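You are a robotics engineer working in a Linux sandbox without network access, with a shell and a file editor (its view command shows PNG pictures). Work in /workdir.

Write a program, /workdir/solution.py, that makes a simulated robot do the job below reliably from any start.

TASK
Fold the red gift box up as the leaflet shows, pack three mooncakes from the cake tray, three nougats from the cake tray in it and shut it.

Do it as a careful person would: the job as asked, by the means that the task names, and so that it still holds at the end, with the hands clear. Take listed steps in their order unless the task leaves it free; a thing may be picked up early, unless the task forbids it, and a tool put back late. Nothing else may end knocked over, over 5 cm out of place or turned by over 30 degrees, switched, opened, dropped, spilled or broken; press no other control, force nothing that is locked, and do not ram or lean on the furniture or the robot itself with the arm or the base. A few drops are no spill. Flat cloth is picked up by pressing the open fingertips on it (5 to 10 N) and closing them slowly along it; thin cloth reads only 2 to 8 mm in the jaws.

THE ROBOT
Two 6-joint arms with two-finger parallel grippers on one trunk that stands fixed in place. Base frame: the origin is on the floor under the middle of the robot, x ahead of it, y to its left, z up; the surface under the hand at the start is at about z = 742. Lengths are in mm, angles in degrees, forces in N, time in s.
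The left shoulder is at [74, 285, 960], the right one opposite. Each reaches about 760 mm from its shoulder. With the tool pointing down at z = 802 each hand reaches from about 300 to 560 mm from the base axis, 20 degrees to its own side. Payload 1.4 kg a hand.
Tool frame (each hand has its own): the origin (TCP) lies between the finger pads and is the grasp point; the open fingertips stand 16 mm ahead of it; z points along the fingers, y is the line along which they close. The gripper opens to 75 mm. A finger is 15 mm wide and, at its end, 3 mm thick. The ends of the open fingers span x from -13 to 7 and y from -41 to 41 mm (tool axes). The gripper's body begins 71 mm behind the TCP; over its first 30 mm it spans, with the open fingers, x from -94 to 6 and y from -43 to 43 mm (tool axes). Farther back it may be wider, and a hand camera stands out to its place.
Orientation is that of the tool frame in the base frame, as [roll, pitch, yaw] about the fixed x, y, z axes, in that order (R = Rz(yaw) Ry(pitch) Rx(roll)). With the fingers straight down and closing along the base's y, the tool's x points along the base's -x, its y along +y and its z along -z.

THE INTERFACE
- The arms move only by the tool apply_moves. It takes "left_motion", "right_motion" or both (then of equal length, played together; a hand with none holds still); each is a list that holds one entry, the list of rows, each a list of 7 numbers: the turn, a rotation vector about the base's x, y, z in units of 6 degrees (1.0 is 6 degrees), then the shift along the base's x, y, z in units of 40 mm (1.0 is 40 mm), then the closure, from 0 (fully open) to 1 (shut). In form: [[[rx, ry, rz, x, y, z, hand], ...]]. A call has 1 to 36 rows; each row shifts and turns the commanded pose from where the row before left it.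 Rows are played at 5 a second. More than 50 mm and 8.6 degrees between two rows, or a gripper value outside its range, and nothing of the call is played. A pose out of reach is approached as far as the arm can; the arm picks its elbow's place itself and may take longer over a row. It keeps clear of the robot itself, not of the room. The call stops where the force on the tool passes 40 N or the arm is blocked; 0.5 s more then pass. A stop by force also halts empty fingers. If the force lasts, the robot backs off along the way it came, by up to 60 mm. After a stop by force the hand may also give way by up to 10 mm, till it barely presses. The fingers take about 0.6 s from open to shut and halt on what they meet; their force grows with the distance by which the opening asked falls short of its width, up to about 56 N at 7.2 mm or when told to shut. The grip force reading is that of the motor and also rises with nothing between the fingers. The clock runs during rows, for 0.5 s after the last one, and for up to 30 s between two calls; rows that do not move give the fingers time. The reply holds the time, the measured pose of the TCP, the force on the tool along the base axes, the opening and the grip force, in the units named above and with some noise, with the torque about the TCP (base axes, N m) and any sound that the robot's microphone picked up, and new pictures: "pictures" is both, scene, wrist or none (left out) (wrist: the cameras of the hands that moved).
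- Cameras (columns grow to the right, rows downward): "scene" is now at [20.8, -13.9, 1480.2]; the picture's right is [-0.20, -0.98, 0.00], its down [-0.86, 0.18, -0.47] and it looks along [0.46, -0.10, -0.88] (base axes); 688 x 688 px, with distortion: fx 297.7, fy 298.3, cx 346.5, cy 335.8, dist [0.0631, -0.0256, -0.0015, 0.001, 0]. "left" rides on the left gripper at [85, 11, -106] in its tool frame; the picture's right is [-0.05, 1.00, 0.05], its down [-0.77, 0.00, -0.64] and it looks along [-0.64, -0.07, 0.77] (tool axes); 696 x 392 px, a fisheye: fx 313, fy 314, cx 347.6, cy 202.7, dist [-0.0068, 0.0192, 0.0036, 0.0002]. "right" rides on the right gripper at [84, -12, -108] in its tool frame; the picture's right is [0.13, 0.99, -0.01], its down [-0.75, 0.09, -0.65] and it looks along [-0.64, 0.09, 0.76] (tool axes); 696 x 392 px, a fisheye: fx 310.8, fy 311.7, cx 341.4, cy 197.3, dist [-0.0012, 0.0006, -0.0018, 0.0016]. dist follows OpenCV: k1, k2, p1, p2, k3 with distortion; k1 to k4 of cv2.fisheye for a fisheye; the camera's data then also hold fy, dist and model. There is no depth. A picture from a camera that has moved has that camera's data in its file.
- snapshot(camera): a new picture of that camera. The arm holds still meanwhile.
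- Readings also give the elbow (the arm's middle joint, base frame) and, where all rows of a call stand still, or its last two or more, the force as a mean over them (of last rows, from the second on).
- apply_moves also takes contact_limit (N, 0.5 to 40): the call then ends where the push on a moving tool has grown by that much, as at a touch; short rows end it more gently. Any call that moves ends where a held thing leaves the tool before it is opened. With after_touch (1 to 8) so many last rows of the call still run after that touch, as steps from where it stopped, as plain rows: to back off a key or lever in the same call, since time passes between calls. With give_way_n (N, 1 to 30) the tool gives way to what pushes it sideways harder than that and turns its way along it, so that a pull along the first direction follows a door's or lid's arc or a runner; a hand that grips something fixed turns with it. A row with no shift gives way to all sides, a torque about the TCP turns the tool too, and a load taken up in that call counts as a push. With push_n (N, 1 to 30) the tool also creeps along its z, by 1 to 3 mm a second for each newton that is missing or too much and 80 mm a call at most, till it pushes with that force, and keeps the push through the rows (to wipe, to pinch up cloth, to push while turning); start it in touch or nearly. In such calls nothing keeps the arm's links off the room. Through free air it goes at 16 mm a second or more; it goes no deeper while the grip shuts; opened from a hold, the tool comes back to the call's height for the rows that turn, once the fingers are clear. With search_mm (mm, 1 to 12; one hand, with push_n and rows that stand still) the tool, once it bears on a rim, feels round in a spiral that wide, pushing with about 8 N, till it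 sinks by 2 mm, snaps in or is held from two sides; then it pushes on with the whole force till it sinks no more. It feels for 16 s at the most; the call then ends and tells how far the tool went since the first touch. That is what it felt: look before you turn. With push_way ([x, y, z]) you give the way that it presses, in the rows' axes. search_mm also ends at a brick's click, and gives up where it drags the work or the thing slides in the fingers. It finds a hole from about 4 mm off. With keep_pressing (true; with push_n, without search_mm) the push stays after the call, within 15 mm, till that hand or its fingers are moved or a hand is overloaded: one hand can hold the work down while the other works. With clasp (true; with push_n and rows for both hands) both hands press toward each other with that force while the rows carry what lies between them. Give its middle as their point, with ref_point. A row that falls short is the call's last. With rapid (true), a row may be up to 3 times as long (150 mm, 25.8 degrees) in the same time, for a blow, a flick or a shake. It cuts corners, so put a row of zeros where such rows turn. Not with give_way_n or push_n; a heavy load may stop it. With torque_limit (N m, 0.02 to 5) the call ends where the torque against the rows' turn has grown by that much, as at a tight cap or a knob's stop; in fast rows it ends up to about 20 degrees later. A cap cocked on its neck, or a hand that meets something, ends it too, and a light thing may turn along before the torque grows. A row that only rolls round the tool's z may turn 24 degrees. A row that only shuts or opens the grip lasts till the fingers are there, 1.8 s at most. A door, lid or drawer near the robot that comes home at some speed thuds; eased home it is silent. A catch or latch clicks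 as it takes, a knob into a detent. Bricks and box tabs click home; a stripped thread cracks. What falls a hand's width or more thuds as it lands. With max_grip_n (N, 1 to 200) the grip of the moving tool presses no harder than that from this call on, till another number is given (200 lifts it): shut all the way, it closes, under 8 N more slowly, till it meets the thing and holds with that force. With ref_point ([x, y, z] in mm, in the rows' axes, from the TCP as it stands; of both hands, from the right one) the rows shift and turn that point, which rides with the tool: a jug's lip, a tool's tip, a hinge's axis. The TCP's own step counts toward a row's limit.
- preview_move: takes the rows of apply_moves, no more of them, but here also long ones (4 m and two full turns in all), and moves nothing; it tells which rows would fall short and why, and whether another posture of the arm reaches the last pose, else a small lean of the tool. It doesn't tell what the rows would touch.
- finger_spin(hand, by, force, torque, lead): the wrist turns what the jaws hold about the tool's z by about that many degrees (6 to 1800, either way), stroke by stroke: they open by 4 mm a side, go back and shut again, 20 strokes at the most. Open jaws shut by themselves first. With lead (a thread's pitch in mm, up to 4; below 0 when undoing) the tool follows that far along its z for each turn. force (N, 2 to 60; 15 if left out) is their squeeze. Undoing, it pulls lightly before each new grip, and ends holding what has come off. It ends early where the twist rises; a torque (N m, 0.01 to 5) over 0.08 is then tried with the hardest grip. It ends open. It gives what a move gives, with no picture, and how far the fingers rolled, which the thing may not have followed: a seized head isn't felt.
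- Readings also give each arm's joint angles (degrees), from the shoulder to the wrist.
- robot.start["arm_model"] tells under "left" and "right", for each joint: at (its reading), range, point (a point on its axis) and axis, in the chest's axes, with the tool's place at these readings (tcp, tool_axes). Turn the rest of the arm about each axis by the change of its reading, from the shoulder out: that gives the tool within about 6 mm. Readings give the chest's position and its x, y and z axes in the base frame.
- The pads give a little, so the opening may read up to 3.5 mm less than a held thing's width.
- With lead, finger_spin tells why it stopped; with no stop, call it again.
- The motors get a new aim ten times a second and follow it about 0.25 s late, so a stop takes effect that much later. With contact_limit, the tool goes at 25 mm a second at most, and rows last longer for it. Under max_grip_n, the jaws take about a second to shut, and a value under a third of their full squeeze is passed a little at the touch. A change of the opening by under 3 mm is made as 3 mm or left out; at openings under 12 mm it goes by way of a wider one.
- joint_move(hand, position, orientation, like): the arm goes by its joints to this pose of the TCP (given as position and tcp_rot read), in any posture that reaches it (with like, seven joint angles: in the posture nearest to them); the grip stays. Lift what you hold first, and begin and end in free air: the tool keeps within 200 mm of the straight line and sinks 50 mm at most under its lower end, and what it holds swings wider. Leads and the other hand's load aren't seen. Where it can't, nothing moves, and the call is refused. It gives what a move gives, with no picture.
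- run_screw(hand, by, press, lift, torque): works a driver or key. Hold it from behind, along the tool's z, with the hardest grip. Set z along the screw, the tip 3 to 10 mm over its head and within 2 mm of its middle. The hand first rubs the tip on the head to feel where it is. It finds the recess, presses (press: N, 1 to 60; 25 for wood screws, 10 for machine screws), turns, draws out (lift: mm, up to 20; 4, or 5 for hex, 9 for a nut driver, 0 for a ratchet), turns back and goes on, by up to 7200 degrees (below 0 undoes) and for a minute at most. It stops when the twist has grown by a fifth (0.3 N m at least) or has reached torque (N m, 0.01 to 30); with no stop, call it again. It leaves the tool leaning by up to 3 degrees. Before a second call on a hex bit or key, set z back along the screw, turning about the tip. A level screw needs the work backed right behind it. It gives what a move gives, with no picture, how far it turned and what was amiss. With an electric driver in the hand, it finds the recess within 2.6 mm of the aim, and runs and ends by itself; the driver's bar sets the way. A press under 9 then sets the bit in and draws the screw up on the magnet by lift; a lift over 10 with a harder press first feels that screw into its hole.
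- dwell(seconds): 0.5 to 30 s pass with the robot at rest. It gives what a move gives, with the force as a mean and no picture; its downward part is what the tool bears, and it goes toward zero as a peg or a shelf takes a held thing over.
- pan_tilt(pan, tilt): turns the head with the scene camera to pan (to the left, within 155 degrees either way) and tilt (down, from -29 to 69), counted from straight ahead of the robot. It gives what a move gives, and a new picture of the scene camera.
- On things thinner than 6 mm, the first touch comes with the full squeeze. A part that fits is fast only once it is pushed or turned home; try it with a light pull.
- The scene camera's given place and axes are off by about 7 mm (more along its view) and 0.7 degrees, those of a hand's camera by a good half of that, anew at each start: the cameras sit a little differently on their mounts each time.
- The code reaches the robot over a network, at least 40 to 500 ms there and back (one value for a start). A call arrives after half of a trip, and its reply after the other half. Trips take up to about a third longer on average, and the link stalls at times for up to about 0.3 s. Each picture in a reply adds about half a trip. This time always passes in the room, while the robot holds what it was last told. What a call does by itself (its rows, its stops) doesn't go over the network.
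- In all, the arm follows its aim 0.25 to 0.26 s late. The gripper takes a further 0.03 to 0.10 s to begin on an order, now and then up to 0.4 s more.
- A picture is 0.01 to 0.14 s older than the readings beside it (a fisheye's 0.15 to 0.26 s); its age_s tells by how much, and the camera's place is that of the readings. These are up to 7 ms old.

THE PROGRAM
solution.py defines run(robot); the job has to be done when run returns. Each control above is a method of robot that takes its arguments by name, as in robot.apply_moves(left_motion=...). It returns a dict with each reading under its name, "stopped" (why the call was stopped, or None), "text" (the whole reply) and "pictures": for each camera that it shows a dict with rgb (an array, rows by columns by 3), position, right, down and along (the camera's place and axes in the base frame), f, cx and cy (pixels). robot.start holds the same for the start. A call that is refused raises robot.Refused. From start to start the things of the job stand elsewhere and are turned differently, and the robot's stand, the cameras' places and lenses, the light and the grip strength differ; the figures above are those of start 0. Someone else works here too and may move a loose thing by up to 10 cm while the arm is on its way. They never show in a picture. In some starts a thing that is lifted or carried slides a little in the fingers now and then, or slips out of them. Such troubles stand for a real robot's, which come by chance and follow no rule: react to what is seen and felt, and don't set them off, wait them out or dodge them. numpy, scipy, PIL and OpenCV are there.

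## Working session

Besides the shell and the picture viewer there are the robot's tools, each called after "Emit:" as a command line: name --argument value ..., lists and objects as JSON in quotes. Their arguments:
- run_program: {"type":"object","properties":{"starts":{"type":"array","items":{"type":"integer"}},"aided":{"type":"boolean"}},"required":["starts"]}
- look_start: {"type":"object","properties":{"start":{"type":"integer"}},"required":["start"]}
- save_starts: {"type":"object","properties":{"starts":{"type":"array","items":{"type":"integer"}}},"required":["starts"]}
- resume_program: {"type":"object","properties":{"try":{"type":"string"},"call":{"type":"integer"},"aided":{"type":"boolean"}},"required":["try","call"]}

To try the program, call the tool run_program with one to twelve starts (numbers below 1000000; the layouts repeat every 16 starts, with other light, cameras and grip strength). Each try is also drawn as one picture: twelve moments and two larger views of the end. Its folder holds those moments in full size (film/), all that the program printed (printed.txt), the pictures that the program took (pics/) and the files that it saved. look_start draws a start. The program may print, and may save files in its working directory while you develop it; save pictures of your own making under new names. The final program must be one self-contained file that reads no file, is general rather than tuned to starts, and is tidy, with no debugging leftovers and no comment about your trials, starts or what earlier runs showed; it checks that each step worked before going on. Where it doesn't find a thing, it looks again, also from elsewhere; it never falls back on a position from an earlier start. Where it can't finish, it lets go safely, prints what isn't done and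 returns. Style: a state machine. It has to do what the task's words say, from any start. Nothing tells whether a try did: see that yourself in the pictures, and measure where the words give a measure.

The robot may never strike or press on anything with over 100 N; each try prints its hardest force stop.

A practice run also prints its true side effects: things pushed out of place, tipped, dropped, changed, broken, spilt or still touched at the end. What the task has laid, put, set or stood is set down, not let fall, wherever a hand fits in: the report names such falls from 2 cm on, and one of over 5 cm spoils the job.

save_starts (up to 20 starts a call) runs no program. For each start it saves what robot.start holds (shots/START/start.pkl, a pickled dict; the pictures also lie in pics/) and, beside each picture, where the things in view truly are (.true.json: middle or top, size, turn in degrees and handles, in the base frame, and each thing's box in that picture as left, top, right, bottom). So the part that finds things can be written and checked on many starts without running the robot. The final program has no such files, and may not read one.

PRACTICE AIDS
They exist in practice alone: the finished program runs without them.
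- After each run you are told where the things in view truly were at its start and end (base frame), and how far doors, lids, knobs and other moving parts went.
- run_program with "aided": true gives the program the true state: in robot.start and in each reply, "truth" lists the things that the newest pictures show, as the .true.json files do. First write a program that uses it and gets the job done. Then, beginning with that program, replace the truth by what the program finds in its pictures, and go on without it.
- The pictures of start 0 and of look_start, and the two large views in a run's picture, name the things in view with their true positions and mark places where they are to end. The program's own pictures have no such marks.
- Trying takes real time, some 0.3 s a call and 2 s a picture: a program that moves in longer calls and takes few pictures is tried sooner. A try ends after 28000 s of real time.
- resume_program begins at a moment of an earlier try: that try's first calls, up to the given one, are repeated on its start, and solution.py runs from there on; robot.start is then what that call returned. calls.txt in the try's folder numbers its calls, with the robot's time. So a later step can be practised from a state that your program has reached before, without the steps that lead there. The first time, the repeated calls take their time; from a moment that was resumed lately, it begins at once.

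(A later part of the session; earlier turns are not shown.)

```bash
cd /workdir && cat src/e_ways.py src/f_worker.py
```

```text
# ---------------------------------------------------------------- what the hands do, in the box frame

HOLD, PRISE, DRAG = 20, 12, 7
SET = 0.595  # the share of a bend that a crease keeps
FLOOR_SPOTS = list(product(range(-76, 77, 38), range(-62, 63, 31)))
LID_SPOTS = list(product(range(-76, 77, 38), range(152, 250, 24)))
LEANS = [(0, np.eye(3))] + [(lean, turn(heading(toward), lean)) for lean in (14, 26) for toward in range(0, 360, 45)]
ROWS = {"mooncake": 38, "nougat": -27}
ELBOW_ROOM = 225  # what folding needs to either side of the robot's middle
Hook = namedtuple("Hook", "along side pitch lean opening")

# Stages of rolling the front: the angles of the front wall and of the knee above it, the opening, the push inward and down.
ROLL = ((54, 32, 62), (72, 45, 62, 3, 1), (82, 56, 62, 3, 2), (90, 66, 62, 2.5, 3), (91, 80, 62, 1, 4), (90, 90, 62, 0, 5),
        (90, 104, 60, 0, 5), (90, 112, 56, 0, 5), (90, 120, 48, 0, 5), (90, 128, 40, 0, 5), (90, 136, 35, 0, 5),
        (90, 146, 30, 0, 4), (90, 158, 23, 0, 2), (90, 170, 16, 0, 1))
# Stages of shutting: the angles of the back wall and of the lid, and how far from its end the lid is pushed.
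SWING = ((55, 8, 42), (72, 12, 42), (88, 14, 40), (90, 28, 36), (90, 42, 34), (90, 56, 33))
TUCK = ((90, 64, 32), (90, 70, 31), (90, 76, 30), (90, 81, 29))
SEAT = ((90, 86, 28), (90, 90, 27))
# The way (y, z, load) of the fingers that hold the front wall down and then guide the lid's flap in behind it.
GUIDE = ((-81, 55.5, 12), (-81, 60), (-70, 58), (-72, 49), (-78, 60), (-100, 100))


def presses(spots, obstacles, load=HOLD, motions=(np.eye(4),)):
    """The ways to press shut fingertips on one of these spots of the card, and to take it through motions."""
    stances = [(lean, frame(tilt @ attitude(yaw))) for lean, tilt in LEANS for yaw in range(0, 360, 45)]
    tracks = [(spot, motions @ frame(origin=(*spot, CARD / 2))) for spot in spots]
    return Ways((Way(0.3 * lean, spot, [Goal(pose, 0, -load * Z) for pose in track @ stance])
                 for spot, track in tracks for lean, stance in stances), obstacles)


def holds(spots, angles, *states):
    """The ways to hold the card down while its creases pass through these states."""
    return presses(spots, np.unique(np.concatenate([standing({**angles, **state}) for state in ({}, *states)]), axis=0))


def sliding(angles, motion, contents):
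    """Dragging the card over the table: with one fingertip, or with two far apart to turn it."""
    drags = partial(presses, obstacles=np.r_[standing(angles), contents], load=DRAG,
                    motions=blend(np.eye(4), motion, np.linspace(0, 1, 4)))
    if abs(bearing(motion[:, 0])) < 1:
        return Work(drags([(0, 66)] if angles["back wall"] > 10 else [(0, 66), (0, 105)]))
    return Work(drags(list(product((-60, 0, 60), (190, 250)))), drags(list(product((-50, 0, 50), (-55, 0)))))


def on_panel(crease, hook, angle, overlap=0.0, effort=1.0):
    """The goal of open fingers whose outer pad raises a panel by its cut edge, and then pushes it over."""
    lean = np.interp(angle, (40, 70, 90, 135), (hook.lean, 0, 0, 18))
    opening = np.interp(angle, (45, 100), (hook.opening, 25))
    edge = crease.middle + hook.along * crease.axis + crease.depth * crease.radial(angle) - CARD / 2 * crease.onward(angle)
    point = edge - overlap * crease.radial(max(angle, 90 - lean)) + opening / 2 * crease.onward(90 - lean)
    force = crease.push(angle, crease.depth - 8) - np.interp(angle, (15, 35, 65), (6, 4, 0)) * crease.radial(angle)
    rotation = turn(crease.axis, -lean) @ attitude(bearing(crease.axis * hook.side), hook.pitch)
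    return Goal(frame(rotation, point), opening, effort * force)


def prising(crease, hook, angle):
    push = np.interp(angle, (2, 12), (7, PRISE))
    return on_panel(crease, hook, angle)._replace(force=np.interp(angle, (0, 12), (-1, 2)) * Z - push * crease.flat)


def beside_panel(crease, hook, room=5.0, angle=0.0, overlap=0.0):
    goal = on_panel(crease, hook, angle, overlap, 0)
    return goal._replace(pose=shifted(goal.pose, room * crease.flat))


def creasing(angles, name, target):
    """Bending a panel whose crease lies on the table."""
    crease, ways = Crease(angles, name), []
    places = (-22, 0, 22) if name == "inner wall" else crease.places  # between its tabs
    for along, side, pitch, jaws in product(places, (1, -1), (-10, 0, 12), ((10, 40), (6, 72))):
        hook = Hook(along, side, pitch, *jaws)
        goals = [beside_panel(crease, hook), prising(crease, hook, 40)]
        goals += [on_panel(crease, hook, angle, 9) for angle in np.linspace(55, target, 3)]
        ways.append(Way(0.1 * abs(along) + hook.lean + 0.8 * abs(pitch), hook, goals))
    spots = LID_SPOTS if carried_by("lid", name) else FLOOR_SPOTS
    return Work(Ways(ways), holds(spots, angles, {name: min(target, 90)}, {name: target}))


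def peg(rotation, point, force):
    """The goal of shut fingers whose flanks push at a point."""
    return Goal(frame(rotation, point) @ frame(origin=(5, 0, 16)), 0, force)


def on_ear(crease, rotation, angle, room=0):
    """The goal of shut fingers that turn an ear in; they first push on its end, which does not tip the side over."""
    radius, behind, thrust = (np.interp(angle, (0, 20, 45, 90, 135), table)
                              for table in ((65, 64, 60, 42, 42), (0, 2, 6, 7, 11), (2, 4, 2.5, 0, 0)))
    point = (crease.middle + 14 * crease.axis * np.sign(crease.axis[2]) + radius * crease.radial(angle)
             - behind * crease.onward(angle) + room * crease.flat)
    return peg(rotation, point, (crease.push(angle, radius) - thrust * crease.radial(angle)) * (room == 0))


def on_side(ear, rotation, room):
    """The goal of shut fingers that push the side with this ear upright."""
    signs = np.sign(ear.middle)
    return peg(rotation, signs * (113 + room, 62, 50), -2 * signs * X * (room == 0))


def tucking(angles, name, target):
    """Turning an ear in and righting its side."""
    crease, ways = Crease(angles, name), []
    for (lean, tilt), slant in product(LEANS, (60, 85, 240, 265)):
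        rotation = tilt @ attitude(bearing(crease.radial(slant)))
        goals = [on_ear(crease, rotation, angles[name], 9), *(on_ear(crease, rotation, angle) for angle in (20, 70, target)),
                 on_side(crease, rotation, 28)]
        ways.append(Way(0.5 * lean + 40 * max(rotation[2, 0], 0), rotation, goals))
    return Work(Ways(ways), holds(FLOOR_SPOTS, angles, {name: 90}, {name: target}))


def on_front(crease, along, side, wall, knee, opening, inward=0.0, down=0.0, lean=0, room=0):
    """The goal of fingers that roll the front up: the inner one pushes the inner wall over, the outer one backs the wall."""
    angle = wall + knee
    root = crease.middle + along * crease.axis + 53.1 * crease.radial(wall) + 6.8 * crease.radial(wall + knee / 2)
    point = root + 49.6 * crease.radial(angle) - 14 * crease.radial(max(angle, 90)) - CARD / 2 * crease.onward(angle)
    point += (np.interp(angle, (90, 170, 200), (5, 3, 0)) + opening / 2 + room) * crease.flat
    rotation = turn(crease.axis, -lean) @ attitude(bearing(side * crease.axis))
    return Goal(frame(rotation, point), opening, -inward * crease.flat - down * Z)


def paddling(crease, along, side, wall, knee):
    """The goals of shut fingers that raise the front by the inner wall's edge, and then push below the knee."""
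    at = partial(on_front, crease, along, side, opening=0, lean=18)
    goals = [at(wall, knee, room=12)]
    goals += [at(angle, knee + more, inward=3, down=0.5) for angle, more in ((8, 7), (20, 14), (35, 18), (52, 21), (62, 22))
              if angle > wall]
    for out, up, inward in ((105, 66, 0), (105, 14, 0), (70, 20, 3), (50, 28, 4), (38, 35, 5), (22, 42, 5.5), (3, 44, 5.5)):
        point = crease.middle + along * crease.axis + out * crease.flat + up * Z
        goals.append(Goal(frame(goals[0].pose[:3, :3], point), 0, -inward * crease.flat))
    return goals


def astride(crease, along, side, height, opening=10.5, pitch=-24):
    """The goal of fingers on either side of the rolled front; pitched back, the hand itself comes down on the ridge."""
    point = crease.middle + along * crease.axis + height * Z + (CARD - opening) / 2 * crease.flat
    return Goal(frame(attitude(bearing(side * crease.axis), pitch), point), opening)


def rolling(angles):
    """Raising the front wall, rolling the inner wall over the ears and pressing its tabs home."""
    crease, ways = Crease(angles, "front wall"), []
    for offset, side in product((55, 75), (1, -1)):
        place = crease, -offset * side, side
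        paddle = paddling(*place, angles["front wall"], angles["wall top"] + angles["inner wall"])
        goals = [*paddle[:2], paddle[-1], *(on_front(*place, *stage) for stage in ROLL[::4]), astride(*place, 10)]
        ways.append(Way(0.2 * offset, place, goals))
    return Work(Ways(ways), holds(FLOOR_SPOTS, angles, {"front wall": 90, "wall top": 20, "inner wall": 70}))


def on_wing(sign, roll, angle, opening, effort=0):
    """The goal of fingers that pinch a wing of the lid to bend the back wall up."""
    wall = about(PANELS["back wall"].hinge, X, angle)
    rotation = turn(X, angle / 6) @ attitude(-90, 0, roll)
    return Goal(frame(rotation, apply(wall, (93 * sign, 200, 22))), opening, effort * wall[:3, :3] @ (0, 1, 2.5))


def hoisting(angles):
    """Raising the back wall with the lid on it."""
    stages = (angles["back wall"], 40), (40, 0, 1), (70, 0, 1)
    ways = (Way(0.5 * abs(grip[1]), grip, [on_wing(*grip, *stage) for stage in stages]) for grip in product((1, -1), (-10, 0, 10)))
    return Work(Ways(ways), holds(FLOOR_SPOTS, angles, {"back wall": 70}))


def on_lid(crease, along, spin, wall, lid, overlap, room=0, down=0):
    """The goal of shut fingers that push the lid over from behind."""
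    angle = wall + lid
    end, slope = crease.middle + along * crease.axis + 53.3 * crease.radial(wall) + 163 * crease.radial(angle), max(angle, 64)
    lean, pitch = (np.interp(angle, (70, 180), ends) for ends in ((40, 28), (18, 0)))
    rotation = turn(crease.axis, -lean) @ attitude(bearing(crease.flat) + spin, pitch)
    push = 1.5 * crease.onward(angle) + np.interp(angle, (60, 70, 120, 140), (0, 0.4, 0.4, 0)) * crease.radial(angle)
    point = end - overlap * crease.radial(slope) - (4.5 + room) * crease.onward(slope)
    return Goal(frame(rotation, point), 0, push * (room == 0) - down * Z)


def on_ridge(along, yaw, pitch, y, z, load=0):
    return Goal(frame(turn(X, 26) @ attitude(yaw, pitch), (along, y, z)), 0, -load * Z)


def shutting(angles):
    """Swinging the lid over while the other hand holds the front wall and guides the flap."""
    crease, start = Crease(angles, "back wall"), (angles["back wall"], angles["lid"], 0, 12)
    strokes = (Way(0.1 * abs(place[1]), place, [on_lid(*place, *stage) for stage in (start, SEAT[-1], *SWING[::2])])
               for place in product([crease], (-25, 0, 25), (-90, 90)))
    guides = (Way(0.1 * abs(place[0]) + 0.8 * abs(place[2]), place, [on_ridge(*place, *stage) for stage in GUIDE])
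              for place in product((-40, 0, 40), (0, 180), (-12, 0, 12)))
    return Work(Ways(strokes), Ways(guides))


def at_cake(foot, yaw, height, opening):
    """Pitched like this, the slanted edges of the fingers stay clear of other cakes and of the walls."""
    return Goal(frame(attitude(yaw, 18), foot + height * Z), opening)


def cell(kind, x):
    return np.array([x, ROWS[kind], CARD / 2])


def packing(box, hand):
    """Reaching all the places of the cakes."""
    goals = [at_cake(cell(kind, x), 180 * (box[0, 0] < 0), 70, 0) for kind in KINDS for x in (-55, 55)]
    return Work(Ways([Way(0, None, goals + [raised(goal, -62) for goal in goals])], hands=[hand]))


def shoves(normal, distance, cost):
    """The ways to push the shut box along one of its axes with both open fingertips, and to draw them back."""
    wall = -(abs(normal) @ (103, 88, 0) + 4) * normal + 22 * Z
    return [Way(cost, distance * normal, [Goal(frame(attitude(bearing(normal) + yaw, pitch), wall + ahead * normal), 72, push * normal)
                                          for ahead, push in ((-14, 0), (distance / 2, 1), (distance, 1), (distance - 14, 0))])
            for yaw, pitch in ((0, 42), (180, -8))]


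# ---------------------------------------------------------------- what a hand does at the tray

def on_rim(tray, number, yaw, pitch):
    point = RIM_PLACE[number] * tray.size - 3 * RIM_NORMAL[number] + (TRAY_FLOOR + 1) * Z
    return Goal(tray.pose @ frame(attitude(bearing(RIM_NORMAL[number]) + yaw, pitch), point), 34)


def rim_grips(tray, shift):
    """The ways to move the tray by its rim; it swings least when drawn in line with its middle."""
    for grip in product(range(len(RIM_PLACE)), (90, -90), (0, 15, 30)):
        start = on_rim(tray, *grip)
        lever = start.pose[:3, 3] - tray.pose[:3, 3]
        cost = 0.3 * abs(np.cross(lever, unit(shift))[2]) + 10 * (lever @ shift < 0) + 0.3 * grip[2]
        yield Way(cost, grip, [start._replace(pose=shifted(start.pose, share * shift)) for share in (0, 0.5, 1)])


def parking(tray, hand, room):
    """The nearest place for the tray that leaves room for folding and keeps its cakes within reach."""
    middle, rim = tray.pose[:3, 3], rim_balls(tray)[::2]
    shifts = np.array(list(product(range(-200, 161, 10), range(0, 361, 10), [0]))) * (1, HANDS[hand], 1)
    points = rim[:, :3] + shifts[:, None]
    costs = (0.3 * length(shifts) + np.maximum(ELBOW_ROOM - (HANDS[hand] * points[..., 1]).min(1), 0)
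             + np.maximum(abs(length((middle + shifts - FOOT[hand])[:, :2]) - 380) - 50, 0))
    for number in np.argsort(costs):
        gaps = gap(balls_at(rim[:, :3] + np.linspace(0, shifts[number], 8)[:, None], 5), room.obstacles)
        if gaps.min() > min(gaps[0] - 4, 10) and inset(room.table, points[number]).min() >= min(inset(room.table, rim[:, :3]).min(), -15):
            return middle + shifts[number]
    return middle


def cake_grips(cakes, kinds, tray, box, hand):
    """The ways to take a cake of these kinds, the cheaper the more room the fingers have; one astray in the box comes first."""
    for cake in (cake for cake in cakes if cake.kind in kinds):
        around = np.r_[rim_balls(tray), cake_balls([known for known in cakes if known is not cake])]
        for yaw in cake.yaw + np.arange(0, 360, 90):
            goals = [at_cake(cake.foot, yaw, height, cake.size + 15) for height in (2, 50)]
            room = gap(hand_balls(*goals[0][:2])[:2], around)
            cost = 2 * max(15 - room, 0) + 0.05 * abs(wrapped(yaw - azimuth(hand, cake.foot)))
            yield Way(cost + 100 * (length(cake.foot - box[:3, 3]) > 110), (cake, yaw), goals)


# ---------------------------------------------------------------- working at the table

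AWAY = {hand: frame(attitude(75 * side, 15), (130, 620 * side, 1000)) for hand, side in HANDS.items()}
WORKPLACE = np.array([405, 0])  # where both hands reach best


class Worker:
    """Keeps track of what is on the table, moves it about, and teams the hands up on the box."""

    def __init__(self, robot):
        self.robot, self.belief = robot, Belief()
        self.arms = Arms(robot, self.belief)
        self.table = self.tray = self.actor = self.holder = self.hold = None
        self.clutter, self.cakes, self.packed = NOTHING, [], []

    @property
    def level(self):
        return self.belief.box[2, 3] - CARD / 2

    @property
    def headroom(self):
        return self.level + standing(self.belief.angles)[:, 2].max(initial=40) + 25

    @property
    def room(self):
        return Room(self.table, np.r_[self.clutter, rim_balls(self.tray), cake_balls(self.cakes)])

    @property
    def room_for_tray(self):
        return Room(self.table, np.r_[self.clutter, card_balls(self.belief.poses())])

    @property
    def server(self):
        """The hand on the tray's side of the box."""
        return "left" if self.tray.pose[1, 3] > self.belief.box[1, 3] else "right"

    def go(self, height, **poses):
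        """Take hands over a height to these poses; they open unless they carry a cake."""
        self.arms.travel(height, **{hand: Goal(within_reach(hand, pose), 0 if self.arms.carries(hand) else OPEN)
                                    for hand, pose in poses.items()})

    def look(self, camera):
        return self.belief.place(self.arms.view(camera))

    def overview(self, attempt, turns=(0,)):
        """A picture of the whole table; each attempt turns the head another way."""
        self.go(max(self.headroom, 900), **AWAY)
        self.robot.pan_tilt(pan=(20, 0, -20)[attempt % 3], tilt=62)
        return self.locate(turns)

    def locate(self, turns=(0,)):
        """A picture of the scene, by which the box is found again if it has gone elsewhere."""
        view, box = self.look("scene"), self.belief.box
        pose = view.find_card(self.belief.angles, box, turns)
        if pose is not box:
            self.belief.expect_box(pose, 15)
        return view

    def calibrate(self):
        """Learn the errors of the arms from looks at the flat box in different postures."""
        for hand in HANDS:
            foot = np.r_[FOOT[hand][:2], self.level]
            for reach, spin, height in ((380, 0, 190), (480, -70, 110), (480, 70, 110), (500, 0, 70)):
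                line = np.maximum(self.belief.box[:3, 3] - foot, (380, -999, 0))
                place = foot + min(length(line), reach) * unit(line) - 60 * heading(bearing(line) + spin) + height * Z
                self.go(0, **{**AWAY, hand: frame(attitude(bearing(line) + spin), place)})
                view = self.arms.view(hand)
                if hand in self.belief.mount or self.belief.find_mount(view):
                    self.belief.update([view, self.locate()])
            if hand not in self.belief.mount:
                raise Trouble("a hand's camera does not show its fingertips")

    def survey(self, name="floor", *choices):
        """Look where the box is, from beside one of its panels, and which of each choice of states it is in."""
        belief = self.belief
        x, y, _ = apply(belief.poses()[name], PANELS[name].corners.mean(0))
        x, z = max(x - 90, 290), max(self.level + 160, self.headroom)
        self.go(self.headroom, **{hand: frame(attitude(-25 * side, 10), (x, side * np.clip(side * y + 160, -60, 520), z))
                                  for hand, side in HANDS.items()})
        views = [self.locate(), *map(self.look, HANDS)]
        belief.loosen(5)
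        doubt = belief.covariance
        for states in choices:
            belief.update(views)
            belief.covariance = doubt
            belief.find_folds(views, states)
        if belief.update(views) < 0.5:
            belief.loosen(20)
            raise Trouble("the box does not look as expected")

    def glance(self, *hands):
        """Check with the hands' cameras that the box is where it was, and learn how the hands stand to it."""
        views, belief = list(map(self.look, hands)), self.belief
        before = belief.mean.copy(), belief.covariance.copy()
        belief.loosen(2)
        if belief.update(views) < 0.5:
            belief.mean, belief.covariance = before
            raise Trouble("the box is not where it was")
        return views

    def see_cakes(self, view):
        """Note the loose cakes that a picture shows; those that it cannot show are taken to be where they were."""
        packed = [apply(self.belief.box, cake.foot) for cake in self.packed]
        hidden = [cake for cake in self.cakes if sample(view.clear, view.project(cake_balls([cake])[:, :3])).mean() < 0.8]
        self.cakes = []
        for cake in find_cakes(view, self.level + TRAY_FLOOR) + hidden:
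            if all(length(cake.foot - foot) > 36 for foot in packed + [known.foot for known in self.cakes]):
                self.cakes.append(cake)

    def see_tray(self, view):
        """Find the tray and its cakes in a picture: where it was, among the cakes, or else farther off."""
        self.see_cakes(view)
        middles = [np.median([cake.foot for cake in self.cakes], 0)] if self.cakes else []
        middles = [self.tray.pose[:3, 3]] + middles if self.tray else middles
        for spread, middle in product((40, 120), middles):
            tray = fit_tray(view, np.r_[middle[:2], self.level], self.cakes, spread)
            if tray.match > 0.3:
                self.tray = tray
                return
        raise Trouble("the tray is not in sight")

    def view_from_above(self, point):
        hand = self.server
        aim = azimuth(hand, point)
        self.go(self.headroom, **{hand: frame(attitude(aim), np.r_[point[:2], self.level + 150] - 70 * heading(aim))})
        return self.look(hand)

    def move(self, step, settle=0, options=(), **paths):
        """Move hands through goals of the box frame."""
        self.arms.move(step, settle, options, **{hand: [placed(self.belief.box, goal) for goal in goals]
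                                                 for hand, goals in paths.items()})

    def touch(self, **goals):
        return self.arms.touch(**{hand: placed(self.belief.box, goal) for hand, goal in goals.items()})

    def at_rest(self, hand):
        """The goal, in the box frame, at which a hand stays where it is without pushing."""
        return Goal(np.linalg.inv(self.belief.box) @ self.arms.pose(hand))

    def lift(self, *hands):
        self.move(10, **{hand: [raised(self.at_rest(hand), height) for height in (0, 20)] for hand in hands})

    def hover(self, ways):
        """Bring the hands over their first goals for a last look; a hand that has none goes out of the way."""
        goals = {hand: Goal(pose, OPEN) for hand, pose in AWAY.items()}
        for hand, (_, _, (goal, *_)) in ways.items():
            goals[hand] = placed(self.belief.box, raised(Goal(goal.pose, goal.opening), max(70 - goal.pose[2, 3], 15)))
        self.arms.travel(self.headroom, **goals)
        self.glance(*ways)

    def fits(self, target, room):
        """Whether the box can slide straight to a pose and stand there safely."""
        card = card_balls(panel_poses(np.eye(4), self.belief.angles))[:, :3]
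        gaps = gap(balls_at(apply(blend(self.belief.box, target, np.linspace(0, 1, 6)), card), CARD), room.obstacles)
        return gaps.min() > min(gaps[0] - 2, 15) and inset(room.table, apply(target, [(0, 0, 0), (0, 150, 0)])).min() > 70

    def better_place(self, works):
        """A pose that suits these pieces of work so much better that the box is worth sliding there, and how to slide it."""
        box, room = self.belief.box, self.room
        yaw = bearing(box[:, 0])
        turns = {0, *(spin for spin in np.array([-15, 0, 15]) - wrapped(yaw, 180) if abs(spin) > 6)}
        targets = [(0, box)]
        for x, y, spin in product(range(320, 500, 20), range(-150, 271, 30), turns):
            target = frame(turn(Z, yaw + spin), (x, y, box[2, 3]))
            effort = 20 + 0.08 * length(apply(target, (0, 30, 0))[:2] - WORKPLACE) + 15 * bool(spin) + 0.2 * abs(spin)
            targets.append((effort, target))
        best, choice = 250, None
        for cost, target in sorted(targets, key=lambda option: option[0]):
            for work in works:
                cost += plan(work, target, room, best - cost).cost if cost < best - 1 else 0
            if cost < best - 3 and target is box:
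                best, choice = cost, (box, None)
            elif cost < best - 3 and self.fits(target, room):
                ways = plan(sliding(self.belief.angles, np.linalg.inv(box) @ target, cake_balls(self.packed)), box, room).ways
                if not ways:  # turn it only once it is there
                    target = frame(box[:3, :3], target[:3, 3])
                    if length(target[:3, 3] - box[:3, 3]) > 40 and self.fits(target, room):
                        ways = plan(sliding(self.belief.angles, np.linalg.inv(box) @ target, cake_balls(self.packed)), box, room).ways
                if ways:
                    best, choice = cost, (target, ways)
        if not choice:
            raise Trouble("there is no place where the hands have room for this")
        return choice

    def slide(self, target, ways):
        self.hover(ways)
        paths, heights = {}, self.touch(**{hand: way.goals[0] for hand, way in ways.items()})
        for hand, way in ways.items():
            pull = 3 * unit(way.goals[-1].pose[:3, 3] - way.goals[0].pose[:3, 3])
            paths[hand] = [raised(goal, heights[hand])._replace(force=goal.force + pull * (number > 0))
                           for number, goal in enumerate(way.goals)]
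        self.move(12, **paths)
        lags = {hand: (path[-1].pose - self.at_rest(hand).pose)[:3, 3] * (1, 1, 0) for hand, path in paths.items()}
        self.move(12, **{hand: [path[-1]._replace(pose=shifted(path[-1].pose, lags[hand]))] for hand, path in paths.items()})
        self.lift(*ways)
        self.belief.expect_box(target, 10)
        self.survey()

    def make_room(self, *works):
        """Slide the box until it stands well for these pieces of work."""
        for _ in range(3):
            target, ways = self.better_place(works)
            if not ways:
                break
            self.slide(target, ways)

    def team_up(self, work, *later):
        """Hold the box down with one hand and bring the other over the start of its stroke; tell what they chose."""
        self.make_room(work, *later)
        ways = plan(work, self.belief.box, self.room).ways
        if not ways:
            raise Trouble("the hands have no room to work together")
        self.hover(ways)
        self.actor, self.holder = ways
        press = ways[self.holder].goals[0]
        self.hold = raised(press, self.touch(**{self.holder: press})[self.holder])
        self.move(5, **{self.holder: [self.hold]})
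        return [way.choice for way in ways.values()]

    def stroke(self, goals, step=8):
        """Move the working hand while the holding hand takes up its push."""
        braces = [self.hold._replace(force=self.hold.force - goal.force * (0.55, 0.55, 0)) for goal in goals]
        try:
            self.move(step, **{self.actor: goals, self.holder: braces})
        except Trouble as trouble:
            if "held thing" not in str(trouble):  # card that gives way between the fingers is reported so
                raise

    def prise(self, crease, hook):
        """Press a pad against the cut edge of a flat panel, and lift that by friction until it stays ajar."""
        height = self.touch(**{self.actor: beside_panel(crease, hook)})[self.actor]
        goals = [raised(prising(crease, hook, angle), height) for angle in np.r_[-1:7, 8:16:2, 16:41:4]]
        for part in (goals[:8], goals[8:]):
            self.stroke(part, 45)
            if (part[-1].pose - self.at_rest(self.actor).pose)[:3, 3] @ crease.flat > 26:
                raise Trouble("the fingertip slipped off the card's edge")
        self.stroke([on_panel(crease, hook, 36, 0, 0), beside_panel(crease, hook, 14, 25)], 20)

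    def bend(self, name, target, seconds=8):
        """Bend a panel up from the table to an angle, and keep it there for its crease to set."""
        hook, _ = self.team_up(creasing(self.belief.angles, name, target))
        crease, start = Crease(self.belief.angles, name), self.belief.angles[name]
        if start < 16:
            self.prise(crease, hook)
            start = 10
        self.stroke([beside_panel(crease, hook, 10, start, 8)], 10)
        goals = [on_panel(crease, hook, angle, 9) for angle in np.linspace(start + 2, target, 13)]
        self.stroke(goals, 12)
        self.belief.expect_fold(name, SET * target)
        self.arms.wait(seconds)
        back = [on_panel(crease, hook, angle, 9, 0) for angle in np.linspace(target - 10, 0.5 * target, 6)]
        self.stroke(back + [raised(back[-1], 25)], 12)
        self.lift(self.holder)

    def drag_tray(self, place):
        """Pinch the tray's rim and draw it over the table to a place."""
        arms, hand, tray = self.arms, self.server, self.tray
        shift = (place - tray.pose[:3, 3]) * (1, 1, 0)
        ways = plan(Work(Ways(rim_grips(tray, shift), cake_balls(self.cakes), [hand])), np.eye(4), self.room_for_hand).ways
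        if not ways:
            raise Trouble("the tray's rim is out of reach")
        self.go(self.headroom, **{hand: raised(ways[hand].goals[0], 90).pose})
        self.see_tray(self.look(hand))
        if length(self.tray.pose[:3, 3] - tray.pose[:3, 3]) > 25:
            raise Trouble("the tray is not where it was")
        grip = on_rim(self.tray, *ways[hand].choice)
        arms.move(25, 1, **{hand: [raised(grip, 30)]})
        pose = raised(grip, arms.touch(**{hand: grip})[hand] + 1.5).pose
        arms.move(10, 5, dict(max_grip_n=25), **{hand: [Goal(pose), Goal(pose, 0)]})
        arms.move(12, 2, **{hand: [Goal(shifted(pose, share * shift + 2 * Z), 0, 1.5 * unit(shift)) for share in np.linspace(0, 1, 6)]})
        end = arms.pose(hand)
        arms.move(10, 3, dict(max_grip_n=200), **{hand: [Goal(end), Goal(end, 22)]})
        self.lift(hand)
        shift = (end - pose)[:3, 3] * (1, 1, 0)
        self.tray = self.tray._replace(pose=shifted(self.tray.pose, shift))
        self.cakes = [cake._replace(foot=cake.foot + shift) for cake in self.cakes]

    @property
    def room_for_hand(self):
        card = card_balls(self.belief.poses())
        return Room(self.table, np.r_[self.clutter, card[card[:, 2] > self.level + 10]])

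    def let_go(self):
        """Ease off, open the fingers a little unless they carry a cake, and lift them."""
        hands = [hand for hand in HANDS if not self.arms.carries(hand)]
        goals = {hand: [self.at_rest(hand)._replace(opening=max(self.arms.opening[hand], 22))] for hand in hands}
        self.move(12, 2, dict(max_grip_n=200), **goals)
        self.lift(*hands)
```

```bash
cd /workdir && cat src/g_job.py
```

```text
# ---------------------------------------------------------------- the job

SIDES = [name for name in FOLDS if name.endswith("side")]
EARS = sorted((name for name in FOLDS if name.endswith("ear")), key=lambda name: "front" in name)
LID_PANELS = {"left lid wing": (93, 87), "right lid wing": (93, 87), "lid flap": (83, 76)}  # wanted and least angle at rest
PER_KIND = 3
CAKE_GRIP = 4
GRIP_HEIGHT = 5


def any_angle(name):
    return [{name: angle} for angle in range(0, 130, 3)]


def front(wall, knee):
    top = max(0.4 * knee, knee - 115)
    return {"front wall": wall, "wall top": top, "inner wall": knee - top}


FRONTS = [front(wall, knee) for wall in (0, 4, *range(10, 91, 8)) for knee in (*range(0, 50, 5), *range(50, 180, 15))]
LIDS = [{"back wall": wall, "lid": lid} for wall in range(0, 91, 8) for lid in range(0, 91, 6) if lid < wall + 40]


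class Job(Worker):
    """The states of the job. Each first checks whether its aim is met, works on it if not, and names the next state."""

    def __init__(self, robot):
        super().__init__(robot)
        self.state = self.interrupted = "find box"
        self.visits = Counter()
        self.home = self.carried = self.source = None
        self.latched = False

    def find_box(self):
        if self.belief.update([self.overview(self.visits[self.state], (0, 90, 180, 270))]) < 0.5:
            self.belief.loosen(20)
            raise Trouble("the flat box is not in sight")
        self.calibrate()
        return "find tray"

    def find_tray(self):
        view = self.overview(self.visits[self.state])
        self.see_tray(view)
        self.table = find_table(view, np.array([self.tray.pose[:3, 3], self.belief.box[:3, 3]]))
        self.clutter = find_clutter(view, self.level, np.r_[card_balls(self.belief.poses()), cake_balls(self.cakes)])
        return "clear tray"

    def clear_tray(self):
        place = parking(self.tray, self.server, self.room_for_tray)
        if length(place - self.tray.pose[:3, 3]) < 25 or self.visits[self.state] > 3:
            return "raise sides"
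        self.see_tray(self.view_from_above(self.tray.pose[:3, 3]))
        start = self.tray.pose[:3, 3]
        self.drag_tray(place)
        self.home = start if self.home is None else self.home
        self.see_tray(self.view_from_above(self.tray.pose[:3, 3]))
        return "clear tray"

    def raise_sides(self):
        names = [name for name in SIDES if self.belief.angles[name] < 68]
        if not names:
            return "tuck ears"
        self.bend(names[0], 140)
        self.survey(names[0], any_angle(names[0]))
        return "raise sides"

    def tuck_ears(self, target=138):
        names = [name for name in EARS if self.belief.angles[name] < 72]
        if not names:
            return "bend knee"
        name = names[0]
        rotation, _ = self.team_up(tucking(self.belief.angles, name, target))
        crease, start = Crease(self.belief.angles, name), self.belief.angles[name]
        self.stroke([on_ear(crease, rotation, start, 9)], 15)
        for angles in np.linspace(start, target, 15).reshape(3, -1):
            self.stroke([on_ear(crease, rotation, angle) for angle in angles], 12)
        self.belief.expect_fold(name, SET * target + 4)
        self.arms.wait(6)
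        self.stroke([raised(on_ear(crease, rotation, target - 25, 1), height) for height in (0, 45)]
                    + [raised(on_side(crease, rotation, 28), height) for height in (35, 0)], 15)
        self.stroke([on_side(crease, rotation, 0)])
        self.stroke([raised(on_side(crease, rotation, 16), height) for height in (0, 35)], 15)
        self.lift(self.holder)
        self.survey(name, any_angle(name))
        return "tuck ears"

    def bend_knee(self):
        """The two creases between the front wall and the inner wall only bend while the wall still lies flat."""
        angles = self.belief.angles
        if angles["wall top"] + angles["inner wall"] > 22:
            return "roll front"
        for name, angle in front(0, 0).items():
            self.belief.expect_fold(name, angle, 3)
        self.bend("inner wall", 54 + 8 * self.visits[self.state], 1)
        for name, angle in front(2, 33).items():
            self.belief.expect_fold(name, angle)
        self.survey("front wall", FRONTS)
        return "bend knee"

    def roll_front(self):
        if self.latched:
            return "crease lid"
        arms, angles = self.arms, self.belief.angles
        wall, knee = angles["front wall"], angles["wall top"] + angles["inner wall"]
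        place, _ = self.team_up(rolling(angles))
        if wall < 40:
            goals = paddling(*place, wall, knee)
            self.stroke(goals, 12)
            arms.wait(6)
            self.stroke([Goal(shifted(goals[-1].pose, 60 * place[0].flat + height * Z)) for height in (0, 40)], 15)
            wall, knee = ROLL[0][:2]
        if knee < 150:
            self.stroke([on_front(*place, wall, knee, 62, room=12)], 15)
            for stage in (stage for stage in ROLL if sum(stage[:2]) >= wall + knee):
                self.stroke([on_front(*place, *stage)], 10)
                for _ in range(8):  # the ears slowly give way under the inner wall
                    if arms.force(self.actor)[2] > 22:
                        arms.wait(3)
        arms.heard = ""
        for stage in ((25, 12, 0), (25, 12, -12), (25, 12), (25,)):
            self.stroke([astride(*place, *stage)], 10)
        for height in range(20, -14, -2):
            if "click" in arms.heard or arms.force(self.actor)[2] > 32:
                break
            self.stroke([astride(*place, height)], 10)
        arms.wait(2)
        self.latched = "click" in arms.heard
        end = self.at_rest(self.actor)._replace(opening=30)
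        self.stroke([end, end, raised(end, 60)], 20)
        self.lift(self.holder)
        for name in [*SIDES, *EARS[2:], *front(0, 0)]:
            self.belief.expect_fold(name, 89, 2)
        self.survey("front wall", *[] if self.latched else [FRONTS])
        return "roll front"

    def crease_lid(self):
        """The wings and the flap are creased while the table still backs the lid."""
        names = [name for name, (_, least) in LID_PANELS.items() if self.belief.angles[name] < least]
        if not names:
            return "raise back"
        name, angle = names[0], self.belief.angles[names[0]]
        wanted = LID_PANELS[name][0]
        self.bend(name, min((wanted + (wanted - angle) * (angle > 65)) / SET, 172))
        self.survey(name, any_angle(name))
        return "crease lid"

    def raise_back(self):
        angles = self.belief.angles
        if angles["back wall"] > 16:
            return "find cakes"
        grip, _ = self.team_up(hoisting(angles), shutting({**angles, "back wall": 27}))
        self.stroke([on_wing(*grip, angles["back wall"], 40)])
        self.move(10, 5, dict(max_grip_n=15), **{self.actor: [on_wing(*grip, angles["back wall"], 0)]})
        for angle in range(10, 71, 15):
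            self.stroke([on_wing(*grip, angle, 0, 1)])
        self.belief.expect_fold("back wall", 27)
        self.arms.wait(6)
        self.stroke([on_wing(*grip, 55, 0, 0.5), on_wing(*grip, 34, 0)])
        end = on_wing(*grip, 34, 40)
        self.move(10, 3, dict(max_grip_n=200), **{self.actor: [end]})
        self.stroke([Goal(shifted(end.pose, (0, -25, 50)))], 20)
        self.lift(self.holder)
        self.survey("back wall", LIDS)
        return "raise back"

    def missing(self):
        return [kind for kind in KINDS if sum(cake.kind == kind for cake in self.packed) < PER_KIND]

    def find_cakes(self):
        self.make_room(shutting(self.belief.angles), packing(self.belief.box, self.server))
        self.see_tray(self.overview(self.visits[self.state]))
        if not any(cake.kind in self.missing() for cake in self.cakes):
            raise Trouble("no more cakes are in sight")
        return "take cake"

    def take_cake(self):
        arms, hand = self.arms, self.server
        if not self.missing():
            return "shut lid"
        feet = [cake.foot for cake in self.cakes if cake.kind in self.missing()]
        if feet:
            self.see_cakes(self.view_from_above(np.mean(feet, 0)))
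        grips = list(cake_grips(self.cakes, self.missing(), self.tray, self.belief.box, hand))
        ways = grips and plan(Work(Ways(grips, hands=[hand])), np.eye(4), self.room_for_hand).ways
        if not ways:
            return "find cakes"
        cake, yaw = ways[hand].choice
        arms.travel(self.level + 90, **{hand: at_cake(cake.foot, yaw, 50, OPEN)})
        seen = fit_cake(self.look(hand), cake, 20)
        if seen.match < 0.5 or abs(wrapped(seen.yaw - yaw, 90)) > 20:
            return "find cakes"
        at = partial(at_cake, seen.foot, yaw + wrapped(seen.yaw - yaw, 90))
        arms.move(15, 1, **{hand: [at(30, seen.size + 15)]})
        height = arms.touch(**{hand: at(3, None)})[hand] + 1.5 + GRIP_HEIGHT
        arms.move(10, 6, dict(max_grip_n=CAKE_GRIP), **{hand: [at(height, None), at(height, None), at(height, 0)]})
        if abs(arms.width(hand) - seen.size) > 7:
            arms.move(10, 3, **{hand: [at(height, seen.size + 15)]})
            raise Trouble("the fingers did not close on the cake")
        self.carried, self.source = seen._replace(size=arms.width(hand) + 1), at(height, 0)
        self.cakes = [known for known in self.cakes if known is not cake]
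        arms.move(12, **{hand: [at(height + 32, 0)]})
        return "place cake"

    def place_cake(self):
        arms, hand, cake = self.arms, self.server, self.carried
        if not arms.carries(hand):
            return "find cakes"
        ahead = np.sign(self.belief.box[0, 0]) * X
        place = cell(cake.kind, (1 - sum(known.kind == cake.kind for known in self.packed)) * (cake.size + 3) * ahead[0])
        over = placed(self.belief.box, at_cake(place, bearing(ahead), 70, 0))
        track = balls_at(np.linspace(arms.tip(hand), over.pose[:3, 3], 12), 75)
        card = card_balls(self.belief.poses())
        beneath = gap((card * (1, 1, 0, 1))[:, None], track * (1, 1, 0, 1)) < 0
        arms.travel(card[beneath, 2].max() + 20, **{hand: over})
        view, = self.glance(hand)
        held = fit_cake(self.belief.place(view), cake._replace(foot=arms.tip(hand) - GRIP_HEIGHT * Z), 12, 0.5)
        if held.match < 0.3 or not arms.carries(hand):
            raise Trouble("the cake has slipped")
        offset = (held.foot - arms.tip(hand)) @ self.belief.box[:3, 0] * X
        self.move(10, 1, **{hand: [at_cake(place - offset - back * ahead, bearing(ahead), GRIP_HEIGHT + height, 0)
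                                   for back, height in ((6, 55), (6, 12), (6, 4), (0, 3), (0, 0.5))]})
        end = self.at_rest(hand)._replace(opening=arms.width(hand) + 8)
        self.move(8, 3, **{hand: [end]})
        self.move(15, **{hand: [raised(end, 70)]})
        seen = fit_cake(self.look(hand), cake._replace(foot=apply(self.belief.box, place)), 20, 0.5)
        foot = apply(np.linalg.inv(self.belief.box), seen.foot)
        if seen.match < 0.35 or length(foot - place) > 14 or abs(foot[0]) + seen.size / 2 > 89:
            return "find cakes"
        self.packed.append(seen._replace(foot=foot, yaw=0))
        return "take cake"

    def shut_lid(self):
        wall, lid = self.belief.angles["back wall"], self.belief.angles["lid"]
        if wall + lid > 173:
            return "clear box"
        place, guide = self.team_up(shutting(self.belief.angles))
        guides = [on_ridge(*guide, *stage) for stage in GUIDE]
        self.stroke([on_lid(*place, wall, lid, *stage) for stage in ((0, 12), (40, 8), (40,))], 15)
        for stage in SWING:
            self.stroke([on_lid(*place, *stage)], 15)
        self.arms.wait(4)
        self.move(6, 1, **{self.holder: [self.at_rest(self.holder), *guides[1:4]]})
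        for stage in TUCK:
            self.move(8, **{self.actor: [on_lid(*place, *stage)]})
        self.move(10, **{self.holder: guides[4:]})
        for stage in (*SEAT, *((*SEAT[-1], 0, down) for down in (2, 5, 10))):
            self.move(8, 3, **{self.actor: [on_lid(*place, *stage)]})
        self.move(10, **{self.actor: [on_lid(*place, *SEAT[-1], room) for room in (1, 30)]})
        self.arms.wait(3)
        for name in LIDS[0]:
            self.belief.expect_fold(name, 88)
        self.belief.find_folds([self.look("scene")], LIDS)
        self.survey("floor", LIDS)
        return "shut lid"

    def clear_box(self):
        """Push the box out of the way by which the tray goes back."""
        if self.home is None:
            return "done"
        self.see_tray(self.overview(self.visits[self.state]))
        lane = np.concatenate([rim_balls(self.tray)[::2] + np.r_[share * (self.home - self.tray.pose[:3, 3]), 0]
                               for share in np.linspace(0, 1, 8)])
        card = card_balls(self.belief.poses())
        if gap(card, lane) > 12:
            return "return tray"
        box, options = self.belief.box, []
        for normal, distance in product((X, Y, -X, -Y), range(20, 361, 20)):
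            target = box @ frame(origin=distance * normal)
            moved = card + np.r_[(target - box)[:3, 3], 0]
            if self.fits(target, self.room) and inset(self.table, moved[:, :3]).min() > -20:
                options += shoves(normal, distance, 0.1 * distance + 5 * max(30 - gap(moved, lane), 0))
        ways = options and plan(Work(Ways(options)), box, self.room).ways
        if not ways:
            raise Trouble("the box cannot be pushed clear of the tray's place")
        (hand, way), = ways.items()
        self.hover(ways)
        self.move(15, **{hand: way.goals[:1]})
        self.move(10, 1, **{hand: way.goals[1:]})
        self.belief.expect_box(box @ frame(origin=way.choice), 10)
        self.survey()
        return "clear box"

    def return_tray(self):
        self.see_tray(self.view_from_above(self.tray.pose[:3, 3]))
        if length(self.home - self.tray.pose[:3, 3]) < 25:
            return "done"
        self.drag_tray(self.home)
        return "return tray"

    def recover(self):
        """After a trouble: let go, look at the box afresh, and take up the state that was interrupted."""
        self.let_go()
        if len(self.belief.mount) == len(HANDS):
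            doubtful = {"raise sides": map(any_angle, SIDES), "tuck ears": map(any_angle, EARS), "bend knee": [FRONTS],
                        "roll front": [FRONTS] * (not self.latched), "crease lid": map(any_angle, LID_PANELS),
                        "raise back": [LIDS], "shut lid": [LIDS]}
            self.survey("floor", *doubtful.get(self.interrupted, []))
        return "place cake" if any(map(self.arms.carries, HANDS)) else self.interrupted

    def step(self):
        """Run the present state once."""
        self.visits[self.state] += 1
        if self.visits[self.state] > STATES[self.state].visits:
            self.state = "stuck"
            return
        if self.state != "recover":
            self.interrupted = self.state
        try:
            self.state = STATES[self.state].act(self)
        except (Trouble, self.robot.Refused) as trouble:
            print(f"{self.state}: {trouble}")
            self.state = "recover"

    def finish(self):
        """Put back a cake that is still carried, take the hands away, and say what is left undone."""
        try:
            for hand in filter(self.arms.carries, HANDS):
                self.arms.travel(self.headroom, **{hand: raised(self.source, 30)})
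                self.arms.move(10, 3, **{hand: [self.source, self.source._replace(opening=self.carried.size + 12)]})
            self.go(max(self.headroom, 900), **AWAY)
        except (Trouble, self.robot.Refused) as trouble:
            print(f"finish: {trouble}")
        if self.state != "done":
            print("Not done:", ", ".join(list(STATES)[list(STATES).index(self.interrupted):-1]))


State = namedtuple("State", "act visits")
STATES = {
    "find box": State(Job.find_box, 4),
    "find tray": State(Job.find_tray, 4),
    "clear tray": State(Job.clear_tray, 5),
    "raise sides": State(Job.raise_sides, 8),
    "tuck ears": State(Job.tuck_ears, 10),
    "bend knee": State(Job.bend_knee, 5),
    "roll front": State(Job.roll_front, 5),
    "crease lid": State(Job.crease_lid, 10),
    "raise back": State(Job.raise_back, 5),
    "find cakes": State(Job.find_cakes, 9),
    "take cake": State(Job.take_cake, 16),
    "place cake": State(Job.place_cake, 16),
    "shut lid": State(Job.shut_lid, 5),
    "clear box": State(Job.clear_box, 6),
    "return tray": State(Job.return_tray, 6),
    "recover": State(Job.recover, 16),
}


def run(robot):
    job = Job(robot)
    while job.state in STATES:
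        job.step()
    job.finish()
```

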